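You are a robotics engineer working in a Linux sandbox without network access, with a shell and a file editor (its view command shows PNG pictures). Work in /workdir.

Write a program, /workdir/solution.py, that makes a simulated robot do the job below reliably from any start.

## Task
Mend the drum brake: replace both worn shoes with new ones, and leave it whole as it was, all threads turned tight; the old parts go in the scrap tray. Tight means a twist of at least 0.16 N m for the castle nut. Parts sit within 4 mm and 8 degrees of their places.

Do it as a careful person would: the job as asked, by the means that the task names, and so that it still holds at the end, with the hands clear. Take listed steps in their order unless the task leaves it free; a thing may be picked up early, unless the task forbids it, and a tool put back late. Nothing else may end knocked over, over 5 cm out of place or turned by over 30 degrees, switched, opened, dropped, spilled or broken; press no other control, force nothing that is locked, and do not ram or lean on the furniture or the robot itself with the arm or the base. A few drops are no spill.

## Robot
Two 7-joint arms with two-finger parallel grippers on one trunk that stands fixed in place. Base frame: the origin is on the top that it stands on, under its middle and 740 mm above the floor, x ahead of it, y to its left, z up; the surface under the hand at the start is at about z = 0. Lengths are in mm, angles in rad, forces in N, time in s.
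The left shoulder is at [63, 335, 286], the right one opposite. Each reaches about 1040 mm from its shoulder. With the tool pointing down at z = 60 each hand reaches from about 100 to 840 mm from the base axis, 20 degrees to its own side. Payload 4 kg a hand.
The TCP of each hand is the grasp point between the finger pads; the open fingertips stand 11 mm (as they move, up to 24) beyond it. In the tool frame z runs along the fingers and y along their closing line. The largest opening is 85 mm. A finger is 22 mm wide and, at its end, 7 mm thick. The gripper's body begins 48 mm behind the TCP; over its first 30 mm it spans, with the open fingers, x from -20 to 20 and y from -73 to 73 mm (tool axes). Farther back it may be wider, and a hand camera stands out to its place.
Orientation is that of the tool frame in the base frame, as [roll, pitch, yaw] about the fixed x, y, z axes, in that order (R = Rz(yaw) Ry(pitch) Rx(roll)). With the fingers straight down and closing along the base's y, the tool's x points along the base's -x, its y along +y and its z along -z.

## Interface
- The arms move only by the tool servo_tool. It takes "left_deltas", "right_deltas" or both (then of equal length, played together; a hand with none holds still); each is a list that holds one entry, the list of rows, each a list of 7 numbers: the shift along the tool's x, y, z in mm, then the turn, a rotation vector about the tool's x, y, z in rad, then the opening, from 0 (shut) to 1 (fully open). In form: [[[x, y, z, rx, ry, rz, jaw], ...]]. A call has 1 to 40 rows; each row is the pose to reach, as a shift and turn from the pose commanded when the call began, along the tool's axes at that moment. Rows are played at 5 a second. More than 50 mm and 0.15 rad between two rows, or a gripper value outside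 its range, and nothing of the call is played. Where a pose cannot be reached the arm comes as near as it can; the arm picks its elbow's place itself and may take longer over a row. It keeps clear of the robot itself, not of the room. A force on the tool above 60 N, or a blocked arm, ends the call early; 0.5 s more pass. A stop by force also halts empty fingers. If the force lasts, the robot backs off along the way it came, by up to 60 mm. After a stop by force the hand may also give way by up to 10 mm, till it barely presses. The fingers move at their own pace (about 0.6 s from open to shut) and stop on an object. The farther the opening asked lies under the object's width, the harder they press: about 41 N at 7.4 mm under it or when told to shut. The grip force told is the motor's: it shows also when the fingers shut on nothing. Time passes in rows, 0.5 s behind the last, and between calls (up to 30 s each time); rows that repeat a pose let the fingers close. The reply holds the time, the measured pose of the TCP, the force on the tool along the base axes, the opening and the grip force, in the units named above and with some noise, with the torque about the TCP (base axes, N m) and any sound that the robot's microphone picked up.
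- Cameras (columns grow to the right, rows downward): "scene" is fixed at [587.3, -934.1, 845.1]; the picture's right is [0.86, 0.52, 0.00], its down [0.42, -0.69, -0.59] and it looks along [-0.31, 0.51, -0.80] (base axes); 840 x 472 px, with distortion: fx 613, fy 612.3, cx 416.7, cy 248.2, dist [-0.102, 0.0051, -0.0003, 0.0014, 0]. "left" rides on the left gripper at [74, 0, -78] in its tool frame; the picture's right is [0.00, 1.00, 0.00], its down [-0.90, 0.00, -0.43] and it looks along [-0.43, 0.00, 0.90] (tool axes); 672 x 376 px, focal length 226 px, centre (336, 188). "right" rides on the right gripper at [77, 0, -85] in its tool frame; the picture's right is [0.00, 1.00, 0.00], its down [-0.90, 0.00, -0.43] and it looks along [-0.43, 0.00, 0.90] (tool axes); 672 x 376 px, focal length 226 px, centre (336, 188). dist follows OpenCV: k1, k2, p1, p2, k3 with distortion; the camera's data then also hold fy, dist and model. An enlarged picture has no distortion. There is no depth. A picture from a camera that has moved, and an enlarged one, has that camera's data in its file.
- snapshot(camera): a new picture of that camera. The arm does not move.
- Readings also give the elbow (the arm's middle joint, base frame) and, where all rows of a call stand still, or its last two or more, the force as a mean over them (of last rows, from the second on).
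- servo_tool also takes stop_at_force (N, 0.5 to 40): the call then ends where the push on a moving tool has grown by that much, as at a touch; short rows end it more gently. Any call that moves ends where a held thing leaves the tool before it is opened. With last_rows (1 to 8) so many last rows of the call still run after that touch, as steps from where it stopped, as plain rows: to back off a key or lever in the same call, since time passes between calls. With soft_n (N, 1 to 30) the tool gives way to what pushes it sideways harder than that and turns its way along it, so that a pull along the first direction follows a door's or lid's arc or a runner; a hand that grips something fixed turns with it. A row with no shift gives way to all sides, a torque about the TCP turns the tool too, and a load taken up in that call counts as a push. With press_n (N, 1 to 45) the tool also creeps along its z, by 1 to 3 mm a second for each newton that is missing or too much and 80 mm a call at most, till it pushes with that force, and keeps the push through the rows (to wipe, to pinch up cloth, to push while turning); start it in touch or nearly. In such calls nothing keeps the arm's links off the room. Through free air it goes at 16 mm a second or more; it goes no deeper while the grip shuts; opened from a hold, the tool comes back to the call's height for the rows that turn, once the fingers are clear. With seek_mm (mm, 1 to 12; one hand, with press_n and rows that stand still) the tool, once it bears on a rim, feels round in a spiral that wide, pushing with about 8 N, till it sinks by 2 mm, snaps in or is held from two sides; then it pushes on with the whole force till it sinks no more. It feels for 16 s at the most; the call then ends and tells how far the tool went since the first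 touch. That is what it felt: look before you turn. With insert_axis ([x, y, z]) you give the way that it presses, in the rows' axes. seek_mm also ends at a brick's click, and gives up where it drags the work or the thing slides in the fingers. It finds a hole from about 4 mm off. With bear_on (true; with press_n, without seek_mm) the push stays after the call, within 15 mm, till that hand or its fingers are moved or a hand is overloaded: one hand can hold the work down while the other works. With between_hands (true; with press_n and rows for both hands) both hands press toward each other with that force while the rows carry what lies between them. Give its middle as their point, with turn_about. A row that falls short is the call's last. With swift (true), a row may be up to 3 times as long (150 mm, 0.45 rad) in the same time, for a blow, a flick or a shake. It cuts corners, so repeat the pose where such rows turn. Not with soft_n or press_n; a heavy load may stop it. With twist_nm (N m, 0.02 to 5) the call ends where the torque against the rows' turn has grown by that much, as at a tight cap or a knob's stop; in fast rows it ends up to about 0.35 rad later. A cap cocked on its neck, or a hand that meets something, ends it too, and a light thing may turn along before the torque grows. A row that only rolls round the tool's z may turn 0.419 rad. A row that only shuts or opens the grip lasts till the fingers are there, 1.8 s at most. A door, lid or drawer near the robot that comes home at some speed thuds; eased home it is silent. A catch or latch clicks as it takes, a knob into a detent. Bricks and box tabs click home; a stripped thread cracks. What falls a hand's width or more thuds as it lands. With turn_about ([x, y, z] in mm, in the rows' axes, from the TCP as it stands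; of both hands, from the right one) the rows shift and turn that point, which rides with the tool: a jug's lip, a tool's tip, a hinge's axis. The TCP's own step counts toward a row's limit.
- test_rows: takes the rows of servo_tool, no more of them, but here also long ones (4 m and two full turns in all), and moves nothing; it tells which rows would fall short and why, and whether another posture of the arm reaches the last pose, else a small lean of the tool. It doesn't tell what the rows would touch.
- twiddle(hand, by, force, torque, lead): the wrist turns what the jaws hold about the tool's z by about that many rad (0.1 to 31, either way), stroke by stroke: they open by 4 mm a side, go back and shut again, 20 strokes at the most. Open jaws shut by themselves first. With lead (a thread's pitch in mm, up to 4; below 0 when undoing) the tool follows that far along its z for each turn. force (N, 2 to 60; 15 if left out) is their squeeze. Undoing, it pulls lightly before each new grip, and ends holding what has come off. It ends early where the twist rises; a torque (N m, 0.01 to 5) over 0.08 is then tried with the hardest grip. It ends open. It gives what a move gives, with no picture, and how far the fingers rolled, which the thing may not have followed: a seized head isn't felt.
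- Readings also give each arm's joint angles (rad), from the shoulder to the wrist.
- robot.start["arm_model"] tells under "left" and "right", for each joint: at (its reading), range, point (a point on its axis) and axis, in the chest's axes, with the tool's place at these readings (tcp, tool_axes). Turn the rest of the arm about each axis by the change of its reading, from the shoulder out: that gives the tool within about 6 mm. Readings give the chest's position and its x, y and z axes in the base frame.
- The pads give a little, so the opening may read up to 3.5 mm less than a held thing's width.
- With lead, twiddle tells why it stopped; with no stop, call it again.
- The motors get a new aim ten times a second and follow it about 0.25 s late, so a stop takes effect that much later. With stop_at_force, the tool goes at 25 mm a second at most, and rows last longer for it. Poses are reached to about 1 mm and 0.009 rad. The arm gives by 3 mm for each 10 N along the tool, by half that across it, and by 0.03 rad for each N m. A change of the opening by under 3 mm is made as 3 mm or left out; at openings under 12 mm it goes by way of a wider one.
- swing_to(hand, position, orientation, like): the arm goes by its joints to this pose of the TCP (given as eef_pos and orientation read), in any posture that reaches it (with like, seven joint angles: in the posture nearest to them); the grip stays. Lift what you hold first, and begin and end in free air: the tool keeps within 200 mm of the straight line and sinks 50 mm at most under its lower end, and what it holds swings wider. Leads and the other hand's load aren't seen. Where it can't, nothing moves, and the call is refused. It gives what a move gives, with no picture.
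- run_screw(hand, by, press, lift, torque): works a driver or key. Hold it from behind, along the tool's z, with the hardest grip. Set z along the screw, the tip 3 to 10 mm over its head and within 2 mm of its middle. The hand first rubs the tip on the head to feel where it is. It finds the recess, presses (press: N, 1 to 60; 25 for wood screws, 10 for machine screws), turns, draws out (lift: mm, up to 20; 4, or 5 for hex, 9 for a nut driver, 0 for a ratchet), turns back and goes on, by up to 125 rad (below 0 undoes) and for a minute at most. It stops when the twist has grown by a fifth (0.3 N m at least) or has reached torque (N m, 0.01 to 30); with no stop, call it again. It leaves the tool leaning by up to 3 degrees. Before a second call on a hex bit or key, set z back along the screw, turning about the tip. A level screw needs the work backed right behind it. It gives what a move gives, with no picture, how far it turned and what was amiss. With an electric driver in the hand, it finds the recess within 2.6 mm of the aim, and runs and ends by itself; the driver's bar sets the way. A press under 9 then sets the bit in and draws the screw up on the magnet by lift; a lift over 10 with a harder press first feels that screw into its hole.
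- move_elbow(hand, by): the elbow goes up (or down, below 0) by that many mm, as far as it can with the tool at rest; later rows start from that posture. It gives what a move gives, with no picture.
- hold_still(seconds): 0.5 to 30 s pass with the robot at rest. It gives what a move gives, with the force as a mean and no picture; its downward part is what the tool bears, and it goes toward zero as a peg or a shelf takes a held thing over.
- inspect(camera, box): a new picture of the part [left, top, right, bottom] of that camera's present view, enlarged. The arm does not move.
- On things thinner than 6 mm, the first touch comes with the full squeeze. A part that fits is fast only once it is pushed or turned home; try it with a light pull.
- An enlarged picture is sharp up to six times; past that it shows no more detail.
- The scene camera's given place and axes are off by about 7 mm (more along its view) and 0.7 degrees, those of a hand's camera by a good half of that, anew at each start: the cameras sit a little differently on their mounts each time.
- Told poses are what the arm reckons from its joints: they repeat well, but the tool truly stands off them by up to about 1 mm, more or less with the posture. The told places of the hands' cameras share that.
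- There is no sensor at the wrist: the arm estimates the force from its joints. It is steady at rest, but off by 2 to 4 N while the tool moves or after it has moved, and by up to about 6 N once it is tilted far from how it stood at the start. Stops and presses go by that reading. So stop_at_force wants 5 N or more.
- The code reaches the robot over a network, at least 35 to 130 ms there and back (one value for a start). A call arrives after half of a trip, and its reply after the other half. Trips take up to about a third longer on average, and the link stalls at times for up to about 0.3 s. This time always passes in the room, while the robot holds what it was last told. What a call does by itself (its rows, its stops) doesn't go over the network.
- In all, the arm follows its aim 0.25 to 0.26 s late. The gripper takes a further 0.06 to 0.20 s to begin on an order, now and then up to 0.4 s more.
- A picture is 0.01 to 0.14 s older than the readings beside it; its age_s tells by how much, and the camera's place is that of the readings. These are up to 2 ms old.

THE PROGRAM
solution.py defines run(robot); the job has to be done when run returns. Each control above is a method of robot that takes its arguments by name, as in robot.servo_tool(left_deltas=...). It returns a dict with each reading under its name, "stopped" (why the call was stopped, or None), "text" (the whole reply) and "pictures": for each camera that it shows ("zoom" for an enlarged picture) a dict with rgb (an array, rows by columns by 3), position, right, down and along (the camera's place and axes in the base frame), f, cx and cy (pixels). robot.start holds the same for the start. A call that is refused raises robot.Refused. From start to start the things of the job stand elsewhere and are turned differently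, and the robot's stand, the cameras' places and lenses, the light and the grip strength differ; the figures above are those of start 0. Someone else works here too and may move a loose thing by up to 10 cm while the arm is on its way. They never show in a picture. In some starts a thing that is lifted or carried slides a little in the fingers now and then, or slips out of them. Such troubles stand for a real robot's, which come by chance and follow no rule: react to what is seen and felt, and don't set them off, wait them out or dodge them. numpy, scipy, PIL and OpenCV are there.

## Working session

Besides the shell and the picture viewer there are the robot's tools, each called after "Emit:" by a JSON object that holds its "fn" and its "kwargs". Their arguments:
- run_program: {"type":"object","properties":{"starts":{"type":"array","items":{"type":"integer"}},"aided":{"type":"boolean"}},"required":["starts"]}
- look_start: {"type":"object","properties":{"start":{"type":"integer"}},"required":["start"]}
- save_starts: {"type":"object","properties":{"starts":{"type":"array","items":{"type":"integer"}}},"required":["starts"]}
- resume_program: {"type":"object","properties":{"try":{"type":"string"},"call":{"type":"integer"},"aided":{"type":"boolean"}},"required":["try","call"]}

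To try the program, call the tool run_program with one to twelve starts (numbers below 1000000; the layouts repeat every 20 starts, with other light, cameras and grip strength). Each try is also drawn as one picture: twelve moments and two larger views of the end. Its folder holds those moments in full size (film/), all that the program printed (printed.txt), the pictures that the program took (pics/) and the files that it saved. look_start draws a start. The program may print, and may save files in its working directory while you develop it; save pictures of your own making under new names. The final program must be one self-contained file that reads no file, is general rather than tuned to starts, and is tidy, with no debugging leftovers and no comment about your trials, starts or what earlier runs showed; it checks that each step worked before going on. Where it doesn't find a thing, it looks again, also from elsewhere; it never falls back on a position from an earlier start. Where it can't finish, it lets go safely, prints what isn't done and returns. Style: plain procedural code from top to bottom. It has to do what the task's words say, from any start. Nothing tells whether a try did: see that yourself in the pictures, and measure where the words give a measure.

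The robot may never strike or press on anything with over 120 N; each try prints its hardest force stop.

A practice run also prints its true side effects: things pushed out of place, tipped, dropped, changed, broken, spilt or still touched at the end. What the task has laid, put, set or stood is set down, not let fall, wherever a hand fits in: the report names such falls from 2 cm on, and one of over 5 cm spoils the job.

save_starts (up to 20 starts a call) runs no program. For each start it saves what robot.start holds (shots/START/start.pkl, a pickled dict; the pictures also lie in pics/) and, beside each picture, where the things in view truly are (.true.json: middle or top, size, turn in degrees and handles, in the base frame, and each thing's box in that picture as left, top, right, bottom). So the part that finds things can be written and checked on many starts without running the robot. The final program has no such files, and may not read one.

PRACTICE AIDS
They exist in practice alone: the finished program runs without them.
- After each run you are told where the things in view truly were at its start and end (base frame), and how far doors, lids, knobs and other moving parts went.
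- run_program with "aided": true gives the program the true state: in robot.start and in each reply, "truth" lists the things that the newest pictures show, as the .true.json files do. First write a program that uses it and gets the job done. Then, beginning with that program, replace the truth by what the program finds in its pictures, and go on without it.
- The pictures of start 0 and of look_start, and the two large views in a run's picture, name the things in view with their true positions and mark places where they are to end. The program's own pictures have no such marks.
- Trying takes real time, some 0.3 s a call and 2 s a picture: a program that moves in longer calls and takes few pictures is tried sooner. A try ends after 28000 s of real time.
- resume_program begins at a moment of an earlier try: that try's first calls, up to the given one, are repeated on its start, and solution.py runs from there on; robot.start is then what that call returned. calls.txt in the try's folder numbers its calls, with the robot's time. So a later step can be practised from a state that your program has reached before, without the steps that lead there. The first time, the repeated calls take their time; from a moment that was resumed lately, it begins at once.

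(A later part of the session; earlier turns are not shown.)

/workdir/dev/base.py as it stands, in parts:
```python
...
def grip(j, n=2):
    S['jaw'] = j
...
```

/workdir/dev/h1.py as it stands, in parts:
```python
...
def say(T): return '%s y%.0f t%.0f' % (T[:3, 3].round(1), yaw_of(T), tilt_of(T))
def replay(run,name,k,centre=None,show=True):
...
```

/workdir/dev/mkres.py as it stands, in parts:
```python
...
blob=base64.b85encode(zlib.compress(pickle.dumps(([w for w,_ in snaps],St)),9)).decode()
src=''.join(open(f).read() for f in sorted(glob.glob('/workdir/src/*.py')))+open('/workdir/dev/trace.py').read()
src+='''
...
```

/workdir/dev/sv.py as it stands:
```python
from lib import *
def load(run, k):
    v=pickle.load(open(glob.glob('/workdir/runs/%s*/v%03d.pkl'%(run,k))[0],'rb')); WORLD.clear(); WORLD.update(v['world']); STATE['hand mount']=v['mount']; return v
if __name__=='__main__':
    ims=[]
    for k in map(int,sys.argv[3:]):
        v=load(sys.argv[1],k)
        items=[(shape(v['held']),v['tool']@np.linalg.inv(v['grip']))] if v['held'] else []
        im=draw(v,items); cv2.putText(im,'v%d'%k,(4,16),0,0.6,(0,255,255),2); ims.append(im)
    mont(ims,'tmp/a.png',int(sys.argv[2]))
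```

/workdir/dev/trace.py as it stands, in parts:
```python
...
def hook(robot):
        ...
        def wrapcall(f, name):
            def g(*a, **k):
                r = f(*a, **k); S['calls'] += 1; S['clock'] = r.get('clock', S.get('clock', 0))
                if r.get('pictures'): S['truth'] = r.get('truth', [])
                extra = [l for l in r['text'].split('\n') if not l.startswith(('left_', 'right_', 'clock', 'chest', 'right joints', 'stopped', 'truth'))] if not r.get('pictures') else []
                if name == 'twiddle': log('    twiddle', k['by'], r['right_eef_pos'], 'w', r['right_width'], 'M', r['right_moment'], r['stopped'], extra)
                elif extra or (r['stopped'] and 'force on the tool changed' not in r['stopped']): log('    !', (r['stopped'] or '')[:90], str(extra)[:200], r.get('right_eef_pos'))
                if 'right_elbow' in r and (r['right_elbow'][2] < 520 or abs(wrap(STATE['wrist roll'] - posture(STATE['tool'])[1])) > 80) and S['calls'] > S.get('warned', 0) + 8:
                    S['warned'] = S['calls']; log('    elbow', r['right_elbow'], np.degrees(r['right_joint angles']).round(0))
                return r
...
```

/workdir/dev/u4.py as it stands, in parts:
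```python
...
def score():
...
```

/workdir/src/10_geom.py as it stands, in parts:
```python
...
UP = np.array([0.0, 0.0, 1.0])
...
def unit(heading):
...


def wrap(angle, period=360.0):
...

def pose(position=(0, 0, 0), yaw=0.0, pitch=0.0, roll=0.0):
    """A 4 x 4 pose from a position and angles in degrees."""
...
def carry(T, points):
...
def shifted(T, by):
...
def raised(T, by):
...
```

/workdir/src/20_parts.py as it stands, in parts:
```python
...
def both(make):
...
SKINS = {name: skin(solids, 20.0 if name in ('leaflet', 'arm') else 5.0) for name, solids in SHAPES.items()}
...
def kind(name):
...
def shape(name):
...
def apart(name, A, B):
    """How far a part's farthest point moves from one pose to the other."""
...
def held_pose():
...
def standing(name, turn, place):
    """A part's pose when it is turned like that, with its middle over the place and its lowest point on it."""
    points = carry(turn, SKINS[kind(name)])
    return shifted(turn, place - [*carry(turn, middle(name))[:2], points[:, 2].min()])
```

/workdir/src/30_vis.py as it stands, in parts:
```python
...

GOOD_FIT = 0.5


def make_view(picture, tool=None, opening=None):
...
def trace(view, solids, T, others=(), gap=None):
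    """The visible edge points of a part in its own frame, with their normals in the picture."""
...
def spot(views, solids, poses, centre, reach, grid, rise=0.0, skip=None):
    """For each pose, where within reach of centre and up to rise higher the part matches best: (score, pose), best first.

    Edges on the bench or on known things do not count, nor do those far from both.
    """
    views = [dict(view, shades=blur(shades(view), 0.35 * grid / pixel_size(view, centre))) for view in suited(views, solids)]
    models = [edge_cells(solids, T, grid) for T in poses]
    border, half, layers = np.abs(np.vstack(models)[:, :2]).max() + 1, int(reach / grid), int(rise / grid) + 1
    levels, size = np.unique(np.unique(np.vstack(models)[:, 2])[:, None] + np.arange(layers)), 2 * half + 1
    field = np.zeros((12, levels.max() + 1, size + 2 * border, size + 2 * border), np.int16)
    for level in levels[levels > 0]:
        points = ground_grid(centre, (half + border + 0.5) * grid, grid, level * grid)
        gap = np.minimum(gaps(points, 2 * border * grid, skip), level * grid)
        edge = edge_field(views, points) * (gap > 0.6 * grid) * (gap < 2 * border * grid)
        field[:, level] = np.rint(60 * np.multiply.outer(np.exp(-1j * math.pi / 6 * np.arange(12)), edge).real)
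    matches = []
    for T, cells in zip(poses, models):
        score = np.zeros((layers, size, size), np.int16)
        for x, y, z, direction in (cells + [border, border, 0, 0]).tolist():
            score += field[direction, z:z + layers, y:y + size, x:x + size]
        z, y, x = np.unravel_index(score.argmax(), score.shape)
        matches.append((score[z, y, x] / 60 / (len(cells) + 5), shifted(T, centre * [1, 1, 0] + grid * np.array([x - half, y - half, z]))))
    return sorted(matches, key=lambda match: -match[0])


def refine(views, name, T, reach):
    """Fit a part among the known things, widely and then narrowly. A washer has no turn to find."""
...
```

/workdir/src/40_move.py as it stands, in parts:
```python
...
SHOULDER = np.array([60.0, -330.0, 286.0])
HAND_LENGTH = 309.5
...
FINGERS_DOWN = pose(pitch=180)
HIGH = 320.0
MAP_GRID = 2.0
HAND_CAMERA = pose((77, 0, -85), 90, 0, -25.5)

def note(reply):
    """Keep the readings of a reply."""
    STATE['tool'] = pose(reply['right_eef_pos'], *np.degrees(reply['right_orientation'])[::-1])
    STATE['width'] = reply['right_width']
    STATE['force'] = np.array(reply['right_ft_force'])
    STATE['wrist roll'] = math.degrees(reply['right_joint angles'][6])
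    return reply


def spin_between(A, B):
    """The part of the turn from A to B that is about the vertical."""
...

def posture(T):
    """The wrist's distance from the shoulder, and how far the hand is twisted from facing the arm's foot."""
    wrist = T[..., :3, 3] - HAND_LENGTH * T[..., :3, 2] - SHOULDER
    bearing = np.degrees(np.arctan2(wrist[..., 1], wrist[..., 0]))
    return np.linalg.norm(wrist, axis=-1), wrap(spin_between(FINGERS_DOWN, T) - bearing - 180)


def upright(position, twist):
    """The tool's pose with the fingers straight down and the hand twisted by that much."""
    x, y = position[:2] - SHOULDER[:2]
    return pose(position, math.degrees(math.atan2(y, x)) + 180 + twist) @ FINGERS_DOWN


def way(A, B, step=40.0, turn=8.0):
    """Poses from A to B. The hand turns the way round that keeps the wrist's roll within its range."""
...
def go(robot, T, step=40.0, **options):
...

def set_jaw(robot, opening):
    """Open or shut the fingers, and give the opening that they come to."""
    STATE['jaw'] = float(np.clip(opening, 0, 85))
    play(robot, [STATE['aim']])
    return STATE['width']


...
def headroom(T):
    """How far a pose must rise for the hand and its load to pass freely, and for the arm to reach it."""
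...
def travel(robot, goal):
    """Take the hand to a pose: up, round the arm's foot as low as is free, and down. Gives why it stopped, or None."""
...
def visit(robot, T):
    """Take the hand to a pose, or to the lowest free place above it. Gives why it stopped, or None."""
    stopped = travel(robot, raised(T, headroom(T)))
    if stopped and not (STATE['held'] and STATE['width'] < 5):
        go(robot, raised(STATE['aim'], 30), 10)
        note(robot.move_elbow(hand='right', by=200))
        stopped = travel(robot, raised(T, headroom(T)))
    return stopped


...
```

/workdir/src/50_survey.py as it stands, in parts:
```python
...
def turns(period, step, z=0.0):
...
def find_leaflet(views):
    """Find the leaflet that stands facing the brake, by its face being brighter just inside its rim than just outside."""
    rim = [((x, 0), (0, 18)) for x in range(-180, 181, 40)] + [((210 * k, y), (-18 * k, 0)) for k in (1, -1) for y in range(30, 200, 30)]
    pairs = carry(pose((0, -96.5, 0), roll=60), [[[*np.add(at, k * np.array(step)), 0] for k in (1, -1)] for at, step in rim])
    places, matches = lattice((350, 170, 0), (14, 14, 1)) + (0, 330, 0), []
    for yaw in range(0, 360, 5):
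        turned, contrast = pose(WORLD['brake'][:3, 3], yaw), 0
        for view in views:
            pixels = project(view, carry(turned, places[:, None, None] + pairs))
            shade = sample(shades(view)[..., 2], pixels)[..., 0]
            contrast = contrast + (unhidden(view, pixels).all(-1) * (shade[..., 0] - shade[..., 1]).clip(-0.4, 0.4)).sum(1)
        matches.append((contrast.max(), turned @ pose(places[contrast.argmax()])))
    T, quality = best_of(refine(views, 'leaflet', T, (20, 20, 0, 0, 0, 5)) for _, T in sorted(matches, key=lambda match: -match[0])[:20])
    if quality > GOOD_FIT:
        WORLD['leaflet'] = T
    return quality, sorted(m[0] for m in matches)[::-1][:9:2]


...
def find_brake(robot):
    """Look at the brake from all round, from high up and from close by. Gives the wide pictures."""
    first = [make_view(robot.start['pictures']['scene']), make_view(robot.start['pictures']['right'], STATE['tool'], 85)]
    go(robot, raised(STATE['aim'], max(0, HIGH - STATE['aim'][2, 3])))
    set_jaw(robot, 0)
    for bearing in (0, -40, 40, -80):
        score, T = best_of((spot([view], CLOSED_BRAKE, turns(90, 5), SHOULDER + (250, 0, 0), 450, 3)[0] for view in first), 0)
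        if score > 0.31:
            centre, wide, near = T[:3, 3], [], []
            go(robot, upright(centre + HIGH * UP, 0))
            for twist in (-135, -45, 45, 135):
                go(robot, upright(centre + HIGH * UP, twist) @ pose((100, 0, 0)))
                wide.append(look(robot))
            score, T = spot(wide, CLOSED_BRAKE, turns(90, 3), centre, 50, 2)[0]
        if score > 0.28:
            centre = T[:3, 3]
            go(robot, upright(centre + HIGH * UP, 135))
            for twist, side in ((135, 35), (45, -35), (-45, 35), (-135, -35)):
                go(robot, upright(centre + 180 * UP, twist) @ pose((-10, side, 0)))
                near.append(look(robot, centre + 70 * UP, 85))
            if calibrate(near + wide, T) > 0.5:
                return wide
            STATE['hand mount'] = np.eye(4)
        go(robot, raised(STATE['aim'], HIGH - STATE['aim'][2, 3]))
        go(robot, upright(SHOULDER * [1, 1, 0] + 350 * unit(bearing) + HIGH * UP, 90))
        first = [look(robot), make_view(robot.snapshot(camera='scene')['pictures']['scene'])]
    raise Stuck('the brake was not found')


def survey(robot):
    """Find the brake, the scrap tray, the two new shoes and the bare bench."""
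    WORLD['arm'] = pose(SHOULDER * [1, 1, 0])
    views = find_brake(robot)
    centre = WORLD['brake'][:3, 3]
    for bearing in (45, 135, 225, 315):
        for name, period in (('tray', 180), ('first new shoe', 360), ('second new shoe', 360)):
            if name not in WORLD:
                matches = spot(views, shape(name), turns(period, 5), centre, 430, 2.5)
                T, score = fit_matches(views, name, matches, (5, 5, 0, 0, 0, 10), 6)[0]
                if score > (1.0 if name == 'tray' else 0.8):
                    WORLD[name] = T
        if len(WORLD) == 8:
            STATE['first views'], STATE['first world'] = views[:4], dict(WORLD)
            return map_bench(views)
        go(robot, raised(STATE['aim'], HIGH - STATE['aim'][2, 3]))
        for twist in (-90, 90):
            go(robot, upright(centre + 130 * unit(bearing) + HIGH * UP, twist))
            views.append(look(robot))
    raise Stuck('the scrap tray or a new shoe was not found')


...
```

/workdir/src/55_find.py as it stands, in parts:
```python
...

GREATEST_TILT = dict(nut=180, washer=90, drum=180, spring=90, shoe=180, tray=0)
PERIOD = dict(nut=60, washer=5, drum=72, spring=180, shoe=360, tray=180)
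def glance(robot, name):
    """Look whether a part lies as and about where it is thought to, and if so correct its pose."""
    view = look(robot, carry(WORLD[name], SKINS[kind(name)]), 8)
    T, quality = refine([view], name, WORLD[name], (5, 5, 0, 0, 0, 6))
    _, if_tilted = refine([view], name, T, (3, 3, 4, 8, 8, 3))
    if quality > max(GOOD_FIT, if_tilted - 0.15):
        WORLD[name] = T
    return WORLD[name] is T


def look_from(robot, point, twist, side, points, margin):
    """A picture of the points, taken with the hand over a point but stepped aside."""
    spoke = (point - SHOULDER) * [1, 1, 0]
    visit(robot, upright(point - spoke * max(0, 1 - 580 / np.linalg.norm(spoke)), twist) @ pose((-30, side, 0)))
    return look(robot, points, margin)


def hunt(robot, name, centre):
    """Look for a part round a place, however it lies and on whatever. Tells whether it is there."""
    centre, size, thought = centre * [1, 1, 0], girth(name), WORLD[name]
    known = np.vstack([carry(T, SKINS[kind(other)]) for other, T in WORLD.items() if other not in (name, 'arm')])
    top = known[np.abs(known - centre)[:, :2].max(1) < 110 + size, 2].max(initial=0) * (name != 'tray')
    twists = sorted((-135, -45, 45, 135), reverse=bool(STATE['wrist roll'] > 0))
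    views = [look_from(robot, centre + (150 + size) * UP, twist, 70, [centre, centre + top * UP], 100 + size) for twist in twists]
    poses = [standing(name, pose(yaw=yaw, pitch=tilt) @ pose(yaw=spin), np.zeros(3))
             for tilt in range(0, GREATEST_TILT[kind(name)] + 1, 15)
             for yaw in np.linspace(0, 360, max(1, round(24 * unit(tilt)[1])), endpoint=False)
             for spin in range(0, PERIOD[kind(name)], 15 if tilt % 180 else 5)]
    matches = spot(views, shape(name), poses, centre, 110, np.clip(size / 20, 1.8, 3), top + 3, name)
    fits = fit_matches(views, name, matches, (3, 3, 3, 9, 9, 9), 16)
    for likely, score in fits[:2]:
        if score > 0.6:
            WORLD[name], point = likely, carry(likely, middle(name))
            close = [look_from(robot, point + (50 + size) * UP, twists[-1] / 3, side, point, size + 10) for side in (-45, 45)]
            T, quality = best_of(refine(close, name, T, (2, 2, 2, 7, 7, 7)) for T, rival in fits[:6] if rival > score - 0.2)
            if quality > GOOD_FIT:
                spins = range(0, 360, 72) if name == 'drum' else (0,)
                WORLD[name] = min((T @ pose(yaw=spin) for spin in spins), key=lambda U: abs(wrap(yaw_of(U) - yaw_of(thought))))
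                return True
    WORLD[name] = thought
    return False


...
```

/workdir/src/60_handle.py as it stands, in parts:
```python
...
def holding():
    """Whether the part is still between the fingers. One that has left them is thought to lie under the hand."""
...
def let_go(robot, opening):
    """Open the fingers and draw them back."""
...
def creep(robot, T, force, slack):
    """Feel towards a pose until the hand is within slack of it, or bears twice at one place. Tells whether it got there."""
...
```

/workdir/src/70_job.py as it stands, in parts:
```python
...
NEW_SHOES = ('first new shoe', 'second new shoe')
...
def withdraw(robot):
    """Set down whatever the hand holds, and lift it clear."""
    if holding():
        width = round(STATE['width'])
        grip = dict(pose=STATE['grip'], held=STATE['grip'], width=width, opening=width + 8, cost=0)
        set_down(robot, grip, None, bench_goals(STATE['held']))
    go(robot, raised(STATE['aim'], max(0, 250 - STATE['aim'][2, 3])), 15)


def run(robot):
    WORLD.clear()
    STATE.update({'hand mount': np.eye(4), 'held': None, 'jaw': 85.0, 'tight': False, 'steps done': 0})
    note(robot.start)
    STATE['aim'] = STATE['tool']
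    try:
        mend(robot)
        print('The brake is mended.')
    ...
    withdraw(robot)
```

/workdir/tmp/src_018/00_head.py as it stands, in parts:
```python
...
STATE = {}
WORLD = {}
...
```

```bash
cd /workdir; cat > dev/x1.py <<'E'
from sv import *
for run,k in (('023_start42',22),('023_start54',64),('023_start44',50)):
    v=load(run,k)
    for t in v['truth']:
        if t.get('tilt',0)>3 or 'spring' in t['name']: print(run,t)
E
python3 dev/x1.py; for s in 42 46 54; do echo == $s; grep -v "stops so far" runs/023_start$s/log.txt | grep -B3 -A3 "left the tool" | cut -c1-200; done
```

```text
023_start42 {'name': 'green return spring', 'centre': [292.0, -415.0, 52.0], 'size': [78.0, 12.0, 12.0], 'yaw': -23.0, 'tilt': 0, 'foot_top_z': [46.0, 57.0]}
023_start42 {'name': 'green return spring', 'centre': [318.0, -375.0, 66.0], 'size': [78.0, 12.0, 12.0], 'yaw': -45.0, 'tilt': 0, 'foot_top_z': [60.0, 72.0]}
023_start54 {'name': 'green return spring', 'centre': [347.0, -489.0, 66.0], 'size': [78.0, 12.0, 12.0], 'yaw': -45.0, 'tilt': 0, 'foot_top_z': [60.0, 72.0]}
023_start54 {'name': 'green return spring', 'centre': [390.0, -446.0, 66.0], 'size': [78.0, 12.0, 12.0], 'yaw': -44.0, 'tilt': 0, 'foot_top_z': [60.0, 72.0]}
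023_start54 {'name': 'brake drum', 'centre': [531.0, -494.0, 35.0], 'size': [134.0, 134.0, 54.0], 'yaw': -29.0, 'tilt': 7, 'foot_top_z': [-1.0, 71.0], 'handles': [[533.0, -495.0, 54.0]]}
023_start44 {'name': 'green return spring', 'centre': [490.0, -394.0, 6.0], 'size': [78.0, 12.0, 12.0], 'yaw': 0.0, 'tilt': 0, 'foot_top_z': [0.0, 12.0]}
== 42
 79  382 inside q 0.81 0.77 0.80 0.77 v18 [-0.3, 0.1, -0.1] [0.5, -0.1, 0.2] [-0.3, -0.0, -0.2] [-0.5, -0.0, -0.0]
 79  382 plan first spring to [ 333.1 -204.1    5.4] y-150.0 t0.0 G [-13.   6.  22.] [ 0.24 -0.25 -0.94]  post [316.   1.] [390.   4.] tight 4.9 2.6 2s
 81  388   glance first spring True [ 275.7 -417.1   66. ] y135.0 t0.0 q 0.77 0.78 0.83 0.80 v19  TRUE d[-0.3 -0.1  0. ] y-45.0 t0
 86  401     ! stopped in row 20 (right hand): the held thing left the tool; the commanded pose is now th [] [280.7, -430.7, 147.1]
 86  401   take first spring False w 0.0 z 147
 88  405   glance first spring False [ 275.9 -417.3  124.7] y134.9 t15.1 q 0.03 0.03 0.03 0.03 v20  TRUE d[-16.1  -2.3  72.7] y-23.0 t0
 96  425     elbow [184.9, -684.2, 476.9] [ -68.   64. -110.  120.   57.   93.   56.]
== 46
 57  343   glance washer True [ 322.2 -192.3   -0.3] y90.0 t0.0 q 0.87 0.87 0.90 0.90 v14  TRUE d[-0.8 -0.3 -0.2] y0.0 t0
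 57  343 plan drum to [ 417.2 -528.5   -0.5] y90.0 t0.0 G [-1. -2. 60.] [ 0.04  0.13 -0.99]  post [280.   2.] [460.  13.] tight 0.3 0.0 0s
 59  348   glance drum True [ 261.3 -360.7   47. ] y98.9 t0.0 q 0.80 0.80 0.80 0.80 v15  TRUE d[-0.7  0.3  0.2] y-45.0 t0
 64  361     ! stopped in row 18 (right hand): the held thing left the tool; the commanded pose is now th [] [263.3, -360.9, 159.7]
 65  363   take drum False w 0.0 z 172
 67  366   glance drum False [ 261.3 -360.4  112. ] y98.7 t0.1 q 0.11 0.11 0.18 0.18 v16  TRUE d[ 0.2  0.6 65.2] y-44.0 t0
 76  386     fits [ 308.5 -336.7  107.9] y161.3 t173.9 1.03 | [ 297.9 -397.   108.6] y121.0 t171.2 1.01 | [ 297.8 -397.2  109.5] y176.2 t171.4 1.01 |
== 54
256  831 plan drum to [ 367.6 -467.1   47. ] y98.9 t0.0 G [-0. -0. 61.] [ 0.  0. -1.]  post [569.   3.] [361. -12.] tight 0.2 0.0 0s
258  836   glance drum True [ 595.9 -504.     0.8] y120.2 t0.1 q 0.91 0.91 0.92 0.92 v61  TRUE d[-0.1 -1.   1. ] y-24.0 t0
263  850   take drum True w 39.6 z 100
264  854     ! stopped in row 12 (right hand): the held thing left the tool; the commanded pose is now th [] [506.8, -489.9, 133.6]
264  854   bring inf F [ 0.3 -0.5 -1.1]
266  857   glance drum False [ 507.  -490.1   73. ] y112.1 t0.3 q 0.14 0.16 0.15 0.17 v62  TRUE d[-24.1   4.   65.2] y-29.0 t7
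275  877     fits [ 534.9 -498.7   63. ] y-47.0 t167.5 1.18 | [ 535.4 -498.    62.6] y10.8 t168.0 1.17 | [ 535.3 -498.3   62.1] y-32.8 t167.9 1.16 |
```

```bash
cd /workdir; python3 dev/sv.py 023_start42 3 21 22 23 24 25 26
```

```text
(no output)
```

View /workdir/tmp/a.png

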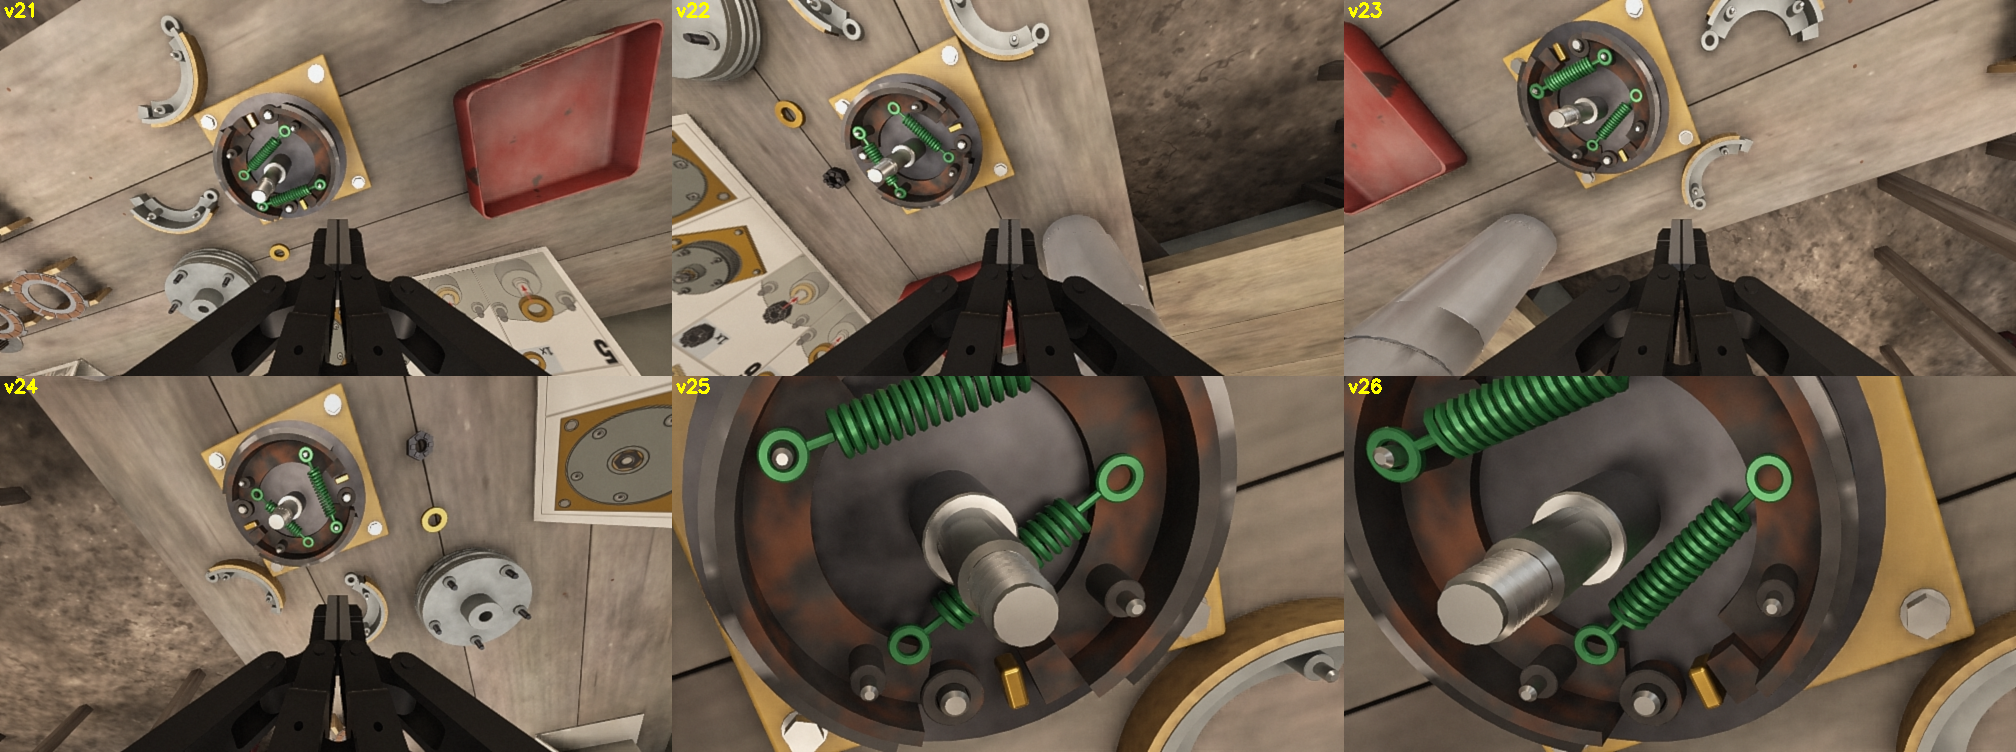

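```bash
cd /workdir; cp -r src tmp/src_ctx6_begin; python3 - <<'E'
import re
def sub(f, a, b):
    s=open(f).read(); assert s.count(a)==1, (f, a, s.count(a)); open(f,'w').write(s.replace(a,b))
f='src/40_move.py'
sub(f,"""    STATE['wrist roll'] = math.degrees(reply['right_joint angles'][6])
""","""    STATE['foot turn'], STATE['wrist roll'] = np.degrees(reply['right_joint angles'])[[0, 6]]
    STATE['elbow'] = np.array(reply['right_elbow'])
""")
sub(f,'''def posture(T):
    """The wrist's distance from the shoulder, and how far the hand is twisted from facing the arm's foot."""
    wrist = T[..., :3, 3] - HAND_LENGTH * T[..., :3, 2] - SHOULDER
    bearing = np.degrees(np.arctan2(wrist[..., 1], wrist[..., 0]))
    return np.linalg.norm(wrist, axis=-1), wrap(spin_between(FINGERS_DOWN, T) - bearing - 180)
''','''def bearing_of(points):
    """The direction from the shoulder to each point, as seen from above."""
    return np.degrees(np.arctan2(points[..., 1] - SHOULDER[1], points[..., 0] - SHOULDER[0]))


def wrist_of(T):
    return T[..., :3, 3] - HAND_LENGTH * T[..., :3, 2]


def posture(T):
    """The wrist's distance from the shoulder, and how far the hand is twisted from facing the arm's foot."""
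    wrist = wrist_of(T)
    return np.linalg.norm(wrist - SHOULDER, axis=-1), wrap(spin_between(FINGERS_DOWN, T) - bearing_of(wrist) - 180)
''')
sub(f,'''    x, y = position[:2] - SHOULDER[:2]
    return pose(position, math.degrees(math.atan2(y, x)) + 180 + twist) @ FINGERS_DOWN
''','''    return pose(position, bearing_of(position) + 180 + twist) @ FINGERS_DOWN
''')
sub(f,'''def set_jaw(robot, opening):''','''def rise_to(robot, height):
    """Lift the hand straight up, unless it is that high already."""
    if STATE['aim'][2, 3] < height:
        go(robot, raised(STATE['aim'], height - STATE['aim'][2, 3]), 15)


def tuck_in_left_arm(robot):
    """Draw the idle left hand straight in towards its foot, out of the right arm's way."""
    T = pose(robot.start['left_eef_pos'], *np.degrees(robot.start['left_orientation'])[::-1])
    foot = SHOULDER * [1, -1, 0]
    spoke = T[:3, 3] * [1, 1, 0] - foot
    shift = (foot + 300 * spoke / np.linalg.norm(spoke) + ALOFT * UP - T[:3, 3]) @ T[:3, :3]
    robot.servo_tool(left_deltas=[[[*(min(k / 14, 1) * shift).tolist(), 0, 0, 0, 1] for k in range(1, 17)]])


def straighten(robot, place):
    """Take the hand high over a place, and swing the arm into its plain posture with the elbow up."""
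    T = upright(place * [1, 1, 0] + ALOFT * UP, 0)
    rise_to(robot, ALOFT)
    if STATE['tool'][2, 3] > HIGH:
        go(robot, T, 20)
        note(robot.swing_to(hand='right', position=T[:3, 3].tolist(), like=[math.radians(bearing_of(place)), 0, 0, 1.6, 0, 1.5, 0],
                            orientation=Rotation.from_matrix(T[:3, :3]).as_euler('xyz').tolist()))
        STATE['aim'] = STATE['tool']


def set_jaw(robot, opening):''')
sub(f,"HIGH = 320.0\n","HIGH = 320.0\nALOFT = 400.0\n")
sub(f,'''    stopped = travel(robot, raised(T, headroom(T)))
    if stopped and not (STATE['held'] and STATE['width'] < 5):
        go(robot, raised(STATE['aim'], 30), 10)
        note(robot.move_elbow(hand='right', by=200))
        stopped''','''    bearing = bearing_of(wrist_of(STATE['aim']))
    if not STATE['held'] and abs(STATE['foot turn'] - bearing) > 100:
        straighten(robot, WORLD['brake'][:3, 3])
    elif abs((STATE['elbow'] - SHOULDER) @ unit(bearing + 90)) > 130:
        note(robot.move_elbow(hand='right', by=300))
        STATE['aim'] = STATE['tool']
    stopped = travel(robot, raised(T, headroom(T)))
    if stopped and not (STATE['held'] and STATE['width'] < 5):
        straighten(robot, WORLD['brake'][:3, 3])
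        stopped''')
f='src/50_survey.py'
sub(f,"""    return quality, sorted(m[0] for m in matches)[::-1][:9:2]
""","")
sub(f,"""    go(robot, raised(STATE['aim'], max(0, HIGH - STATE['aim'][2, 3])))
    set_jaw(robot, 0)
""","""    set_jaw(robot, 0)
""")
sub(f,"""            go(robot, upright(centre + HIGH * UP, 0))
            for twist in (-135""","""            straighten(robot, centre)
            for twist in (-135""")
sub(f,"""        go(robot, raised(STATE['aim'], HIGH - STATE['aim'][2, 3]))
        go(robot, upright(SHOULDER * [1, 1, 0] + 350 * unit(bearing) + HIGH * UP, 90))
""","""        straighten(robot, SHOULDER + 350 * unit(bearing))
        go(robot, STATE['aim'] @ pose(yaw=90))
""")
sub(f,"""    views = find_brake(robot)
    centre""","""    tuck_in_left_arm(robot)
    views = find_brake(robot)
    find_leaflet(views)
    centre""")
sub(f,"""        for name, period in (('tray', 180), ('first new shoe', 360), ('second new shoe', 360)):
            if name not in WORLD:
                matches = spot(views, shape(name), turns(period, 5), centre, 430, 2.5)
""","""        for name in ('tray', *NEW_SHOES):
            if name not in WORLD:
                matches = spot(views, shape(name), turns(PERIOD[kind(name)], 5), centre, 430, 2.5)
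""")
sub(f,"if len(WORLD) == 8:","if all(name in WORLD for name in ('tray', *NEW_SHOES)):")
sub(f,"""        go(robot, raised(STATE['aim'], HIGH - STATE['aim'][2, 3]))
        for twist in (-90, 90):""","""        rise_to(robot, HIGH)
        for twist in (-90, 90):""")
f='src/55_find.py'
sub(f,"""    _, if_tilted = refine([view], name, T, (3, 3, 4, 8, 8, 3))
    if quality > max(GOOD_FIT, if_tilted - 0.15):
""","""    tilted, if_tilted = refine([view], name, T, (3, 3, 4, 8, 8, 3))
    if quality > GOOD_FIT and (quality > if_tilted - 0.2 or apart(name, T, tilted) < 2.5):
""")
sub(f,"""    spoke = (point - SHOULDER) * [1, 1, 0]
    visit(robot, upright(point - spoke * max(0, 1 - 580 / np.linalg.norm(spoke)), twist) @ pose((-30, side, 0)))
""","""    for hub, reach in ((WORLD['brake'][:3, 3], 280), (SHOULDER, 580)):
        spoke = (point - hub) * [1, 1, 0]
        point = point - spoke * (1 - reach / max(np.linalg.norm(spoke), reach))
    visit(robot, upright(point, twist) @ pose((-30, side, 0)))
""")
sub(f,"if other not in (name, 'arm')]","if other not in (name, 'arm', 'leaflet')]")
sub(f,"drum=180, spring=90","drum=60, spring=90")
f='src/20_parts.py'
sub(f,"points[:, 2].min()])","points[:, 2].min() - 0.4])")
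f='src/70_job.py'
sub(f,"go(robot, raised(STATE['aim'], max(0, 250 - STATE['aim'][2, 3])), 15)","rise_to(robot, 250)")
sub(f,"'tight': False, 'steps done': 0})","'tight': False, 'kept for the drum': [], 'steps done': 0})")
f='src/60_handle.py'
sub(f,"""    if holding():
        let_go(robot, grip['opening'])
        if height < 8:
            WORLD[name] = goal
""","""    if holding():
        if height >= 8:
            creep(robot, raised(STATE['aim'], -carry(held_pose(), SKINS[kind(name)])[:, 2].min()), 6, 1.5)
        let_go(robot, grip['opening'])
        if height < 8:
            WORLD[name] = goal
""")
f='dev/trace.py'
sub(f,"'right joints', 'stopped', 'truth'))","'right joints', 'left joints', 'stopped', 'truth', 'stops so far'))")
E
for a in "023_start46 drum 17" "023_start54 drum 63" "023_start42 first_spring 21"; do set -- $a; python3 dev/h1.py $1 "${2/_/ }" $3; done; grep -v "stops so far" runs/023_start44/log.txt | grep -n "HUNT\|fits" | cut -c1-220
```

```text
023_start46 17 drum 11+12s spot 0.40 | [ 261.  -360.8   46.7] y28 t0 1.06 | [ 261.1 -360.7   46.6] y-44 t0 0.96 | [ 260.9 -360.8   47. ] y38 t0 0.69 TRUE (array([-0. ,  0.3, -0.1]), -44.0, 0)
023_start54 63 drum 10+13s spot 0.45 | [ 528.2 -493.3    8.2] y43 t7 1.18 | [ 528.2 -493.3    8. ] y-30 t7 1.06 | [ 528.1 -493.3    8.1] y48 t7 0.87 TRUE (array([ 0.1, -0.7,  0.2]), -29.0, 7)
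023_start42 21 first spring 14+5s spot 0.49 | [ 292.4 -414.9   51.4] y157 t5 1.24 | [ 292.1 -414.8   51.1] y-22 t79 0.90 | [ 292.  -414.8   51.2] y158 t101 0.90 TRUE (array([ 0.4,  0.1, -0.6]), -23.0, 0)
26: 86  397     fits [ 441.5 -504.3   -0. ] y18.1 t0.3 1.17 | [ 441.4 -504.2    0.4] y84.6 t0.4 0.89 | [ 441.3 -504.2    0.4] y12.6 t0.3 0.89 |
27: 90  426   HUNT drum [ 441. -504.   27.] True [ 441.5 -504.3    0.7] y90.2 t0.1 .28 0.30 0.84 0.85 v23 22s  TRUE d[-0.5 -0.2  0.9] y-54.0 t0
39:122  504     fits [ 317.8 -374.1   68.6] y136.0 t7.8 1.09 | [ 320.5 -376.3   64.6] y131.3 t93.9 0.86 | [ 320.5 -376.3   64.7] y-48.7 t86.1 0.86 |
40:126  528   HUNT second spring [ 318. -374.   66.] True [ 317.9 -374.7   67.5] y135.9 t3.1 .28 0.32 0.66 0.68 v35 17s  TRUE d[-0.1  0.3  1.5] y-44.0 t0
76:220  732     fits [212.7 -72.1  13.1] y-144.1 t105.0 1.10 | [218.3 -84.4   0.7] y168.8 t93.8 0.99 | [ 212.4 -197.6    3.7] y45.9 t90.1 0.96 |
77:228  777   HUNT first worn shoe [ 195. -167.  113.] False [ 222.2 -187.2   99.3] y143.6 t1.2 .14 0.12 0.15 0.17 v56 37s  TRUE d[ 6.1 -8.4 95.2] y135.0 t0
79:246  822     fits [ 562.8 -363.7   59.9] y157.0 t102.9 1.08 | [ 578.3 -372.6   66.8] y-159.4 t104.0 1.03 | [ 569.4 -358.1   61.1] y-165.4 t110.1 1.00 |
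80:254  871   HUNT first worn shoe [ 587. -356.    5.] False [ 222.2 -187.2   99.3] y143.6 t1.2 .22 0.24 0.29 0.34 v68 47s  TRUE d[ 6.1 -8.4 95.2] y135.0 t0
85:272  904     fits [ 367.3 -170.6   13.3] y-2.6 t107.0 1.06 | [ 384.6 -128.7   26.9] y128.8 t94.8 1.00 | [242.5 -74.4  72. ] y-37.6 t119.8 0.88 |
86:280  950   HUNT first worn shoe [389. -62.   5.] False [ 222.2 -187.2   99.3] y143.6 t1.2 .10 0.13 0.30 0.27 v76 47s  TRUE d[ 6.1 -8.4 95.2] y135.0 t0
89:291  974     fits [ 330.7 -229.5    8.6] y128.1 t93.8 0.94 | [ 328.9 -228.3   -4. ] y124.3 t92.6 0.93 | [ 209.3 -204.8   11.5] y63.7 t100.4 0.92 |
90:299 1018   HUNT first worn shoe [ 269. -104.    5.] False [ 222.2 -187.2   99.3] y143.6 t1.2 .12 0.13 0.11 0.12 v84 38s  TRUE d[ 6.1 -8.4 95.2] y135.0 t0
91:308 1040     fits [ 263.4 -461.1   75.7] y150.3 t106.5 0.94 | [ 225.7 -443.8   -9.8] y35.5 t100.8 0.00 | [ 375.6 -292.1   51.9] y-66.4 t98.9 0.00 |
92:313 1078   HUNT first worn shoe [ 297. -396.    0.] False [ 222.2 -187.2   99.3] y143.6 t1.2 .33 0.37 0.31 0.20 v90 53s  TRUE d[-123.9  251.6   54.2] y-46.0 t0
93:322 1098     fits [ 359.  -368.3   84.1] y-35.9 t106.9 0.98 | [ 369.3 -447.2   38. ] y22.6 t109.7 0.94 | [ 359.3 -382.6  114.3] y-19.3 t106.4 0.92 |
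94:330 1146   HUNT first worn shoe [ 442. -504.    1.] False [ 222.2 -187.2   99.3] y143.6 t1.2 .22 0.21 0.17 0.06 v98 58s  TRUE d[ 6.1 -8.4 95.2] y135.0 t0
95:339 1170     fits [ 212.5 -199.7   -7.7] y-127.3 t89.1 1.02 | [221.2 -81.6   8.6] y-159.8 t103.5 1.01 | [ 220.7 -202.     9.4] y-173.8 t105.4 1.00 |
97:346 1214   HUNT first worn shoe [ 160. -139.    0.] True [  86.8 -220.6   27.3] y91.3 t115.3 53 0.52 0.00 0.00 v104 45s  TRUE d[-94.  -33.8  31.2] y135.0 t0
```

```bash
cd /workdir; python3 - <<'E'
def sub(f, a, b):
    s=open(f).read(); assert s.count(a)==1, (f, a, s.count(a)); open(f,'w').write(s.replace(a,b))
f='src/30_vis.py'
sub(f,"""        matches.append((score[z, y, x] / 60 / (len(cells) + 5), shifted(T, centre * [1, 1, 0] + grid * np.array([x - half, y - half, z]))))
""","""        evidence = (score[z, y, x] / 60 - CHANCE * (len(cells) + 5)) / (max(map(len, models)) + 5)
        matches.append((CHANCE + evidence, shifted(T, centre * [1, 1, 0] + grid * np.array([x - half, y - half, z]))))
""")
sub(f,"GOOD_FIT = 0.5\n","GOOD_FIT = 0.5\nCHANCE = 0.22\n")
sub(f,"""    Edges on the bench or on known things do not count, nor do those far from both.
""","""    Edges on the bench or on known things do not count, nor do those far from both. A pose with few edges proves less.
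""")
E
(python3 dev/h1.py 023_start44 "first worn shoe" 49; python3 dev/h1.py 023_start44 "first worn shoe" 61;  python3 dev/h1.py 023_start44 "first worn shoe" 99) & (python3 dev/h1.py 023_start42 "first spring" 21; python3 dev/h1.py 023_start44 "second spring" 30; python3 dev/h1.py 023_start44 "first worn shoe" 85); wait
```

```text
023_start42 21 first spring 13+7s spot 0.40 | [ 292.4 -414.9   51.4] y157 t5 1.15 | [ 292.1 -414.8   51.1] y-22 t79 0.82 | [ 292.  -414.8   51.2] y158 t101 0.82 TRUE (array([ 0.4,  0.1, -0.6]), -23.0, 0)
023_start44 30 second spring 15+7s spot 0.43 | [ 317.7 -374.6   68.2] y-45 t16 1.05 | [ 317.8 -374.1   68.5] y136 t9 1.04 | [ 317.4 -374.    68. ] y136 t16 1.01 TRUE (array([-0.3,  0.4,  2.2]), -44.0, 0)
023_start44 49 first worn shoe 20+25s spot 0.44 | [ 212.4 -182.1    3.7] y135 t1 1.17 | [ 208.9 -194.5   -6.1] y-75 t95 0.77 | [ 222.  -194.6   -3.1] y107 t94 0.76 TRUE (array([-0.3,  0.7, -0.6]), 135.0, 0)
023_start44 61 first worn shoe 23+25s spot 0.44 | [ 498.9 -296.8   59. ] y171 t79 0.90 | [ 498.7 -298.7   60.3] y-178 t81 0.90 | [ 491.2 -292.    62.3] y-50 t79 0.83 TRUE (array([158.9, 113.4, -28.4]), -46.0, 0)
023_start44 85 first worn shoe 41+21s spot 0.43 | [ 229.6 -416.9   69.3] y-103 t79 0.71 | [ 239.1 -415.3   72.7] y171 t86 0.67 | [ 225.7 -443.8   -9.5] y35 t101 0.00 TRUE (array([-99.9, -15.1, -19.9]), -46.0, 0)
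023_start44 99 first worn shoe 18+21s spot 0.46 | [ 212.2 -205.3    4.9] y145 t96 0.80 | [212.8 -79.8  -4. ] y-117 t91 0.74 | [ 211.6 -202.2   -8.4] y95 t90 0.72 TRUE (array([ 10.2, -35.2,  18.9]), 135.0, 0)
```

```bash
cd /workdir; python3 dev/sv.py 023_start44 3 99 100 101 102 49 50
```

```text
(no output)
```

View /workdir/tmp/a.png

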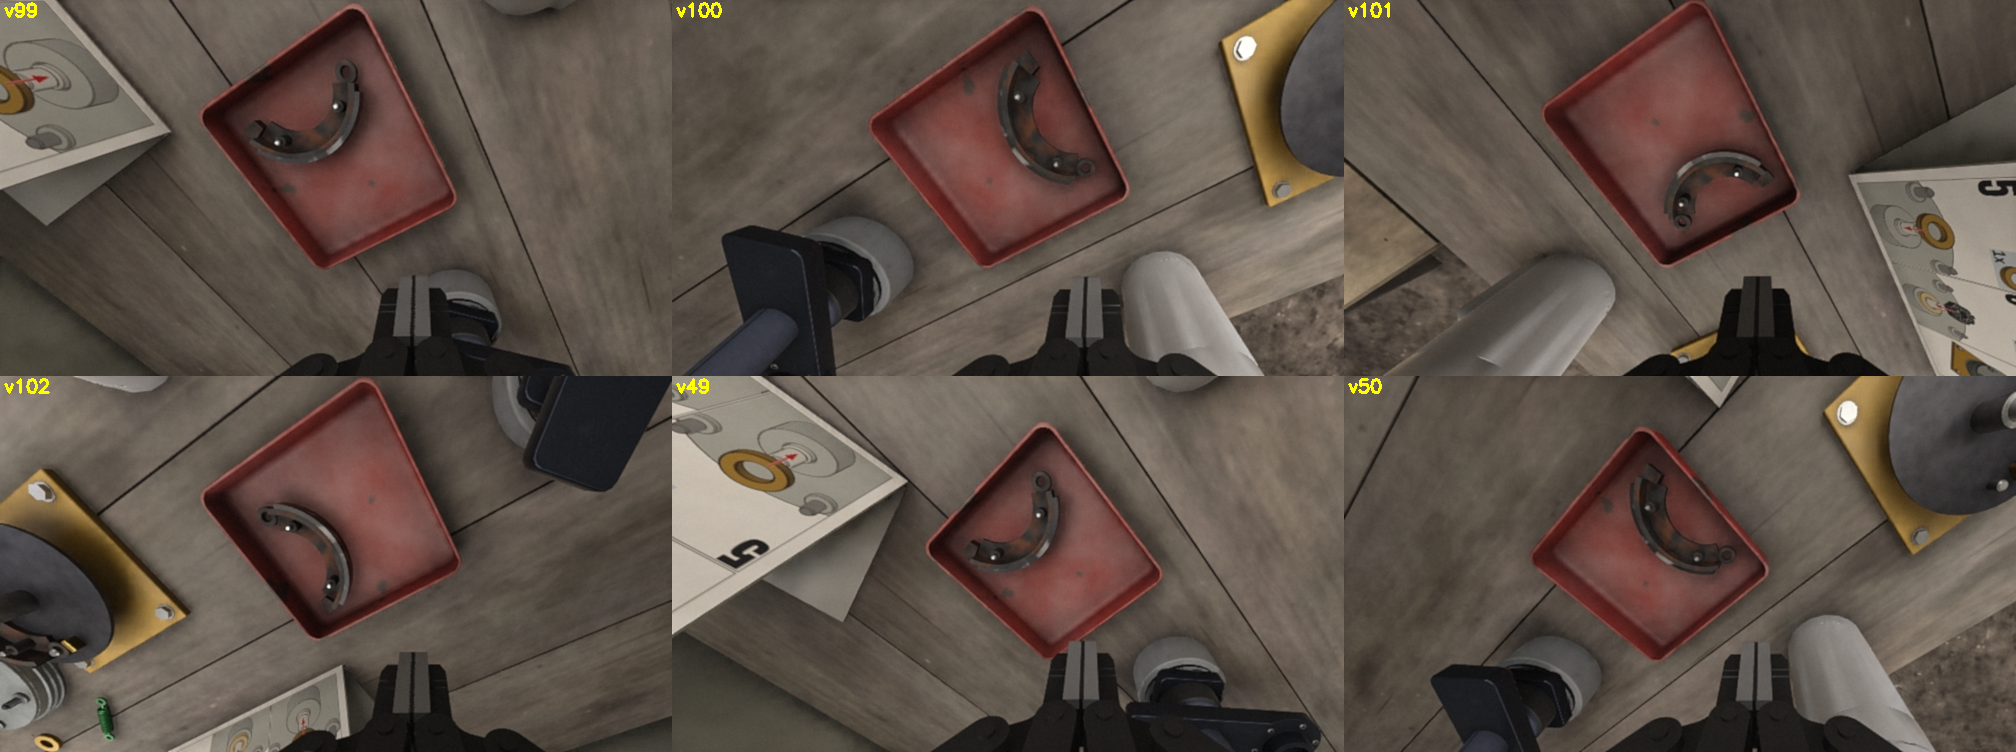

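```bash
cd /workdir; cat > dev/x2.py <<'E'
from h1 import *
for k in (99,49):
    o=replay('023_start44','first worn shoe',k)
    true=pose((212.4,-182.1,3.7),135)
    for i,(s,T) in enumerate(o['m']):
        if i<6 or (apart('shoe',T,true)<12 and i<3000): print(i,'%.2f'%s,say(T),round(apart('shoe',T,true),1))
        if i>400: break
    print(say(WORLD['tray']), [t for t in load('023_start44',k)['truth'] if 'tray' in t['name']])
E
python3 dev/x2.py
```

```text
023_start44 99 first worn shoe 23+23s spot 0.46 | [ 212.2 -205.3    4.9] y145 t96 0.80 | [212.8 -79.8  -4. ] y-117 t91 0.74 | [ 211.6 -202.2   -8.4] y95 t90 0.72 TRUE (array([ 10.2, -35.2,  18.9]), 135.0, 0)
0 0.46 [ 218.6 -203.3   11.6] y-173 t105 137.0
1 0.45 [ 85.3 -75.6  -2.6] y-47 t105 160.9
2 0.44 [208.9 -73.6   3.4] y-125 t105 172.0
3 0.44 [ 210.6 -198.8   13.2] y95 t105 128.9
4 0.44 [ 105.8 -161.4   69. ] y-75 t75 185.8
5 0.44 [ 212.  -208.3   -2.6] y125 t105 132.6
90 0.38 [ 214.  -181.3    6.4] y135 t0 3.2
355 0.33 [ 210.  -179.2    3.4] y140 t0 8.7
[ 160.3 -139.5    0. ] y135 t0 [{'name': 'scrap tray', 'top': [159.0, -138.0, 4.0], 'size': [164.0, 154.0], 'yaw': -45.0}, {'name': 'scrap tray', 'centre': [159.0, -138.0, 18.0], 'size': [170.0, 160.0, 35.0], 'yaw': -45.0, 'tilt': 0, 'foot_top_z': [0.0, 35.0]}]
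023_start44 49 first worn shoe 27+22s spot 0.44 | [ 212.4 -182.1    3.7] y135 t1 1.17 | [ 208.9 -194.5   -6.1] y-75 t95 0.77 | [ 222.  -194.6   -3.1] y107 t94 0.76 TRUE (array([-0.3,  0.7, -0.6]), 135.0, 0)
0 0.44 [ 212.8 -182.3    6.4] y135 t0 2.7
1 0.44 [210.6 -74.5   3.4] y-125 t105 171.0
2 0.43 [ 110.6 -165.4   69. ] y-75 t75 181.3
3 0.43 [203.2 -75.   14.6] y-95 t105 179.2
4 0.43 [ 201.  -193.5    0.4] y-47 t105 104.4
5 0.43 [ 227.1 -196.2    3.4] y141 t105 122.0
[ 160.3 -139.5    0. ] y135 t0 [{'name': 'scrap tray', 'top': [159.0, -138.0, 4.0], 'size': [164.0, 154.0], 'yaw': -45.0}, {'name': 'scrap tray', 'centre': [159.0, -138.0, 18.0], 'size': [170.0, 160.0, 35.0], 'yaw': -45.0, 'tilt': 0, 'foot_top_z': [0.0, 35.0]}]
```

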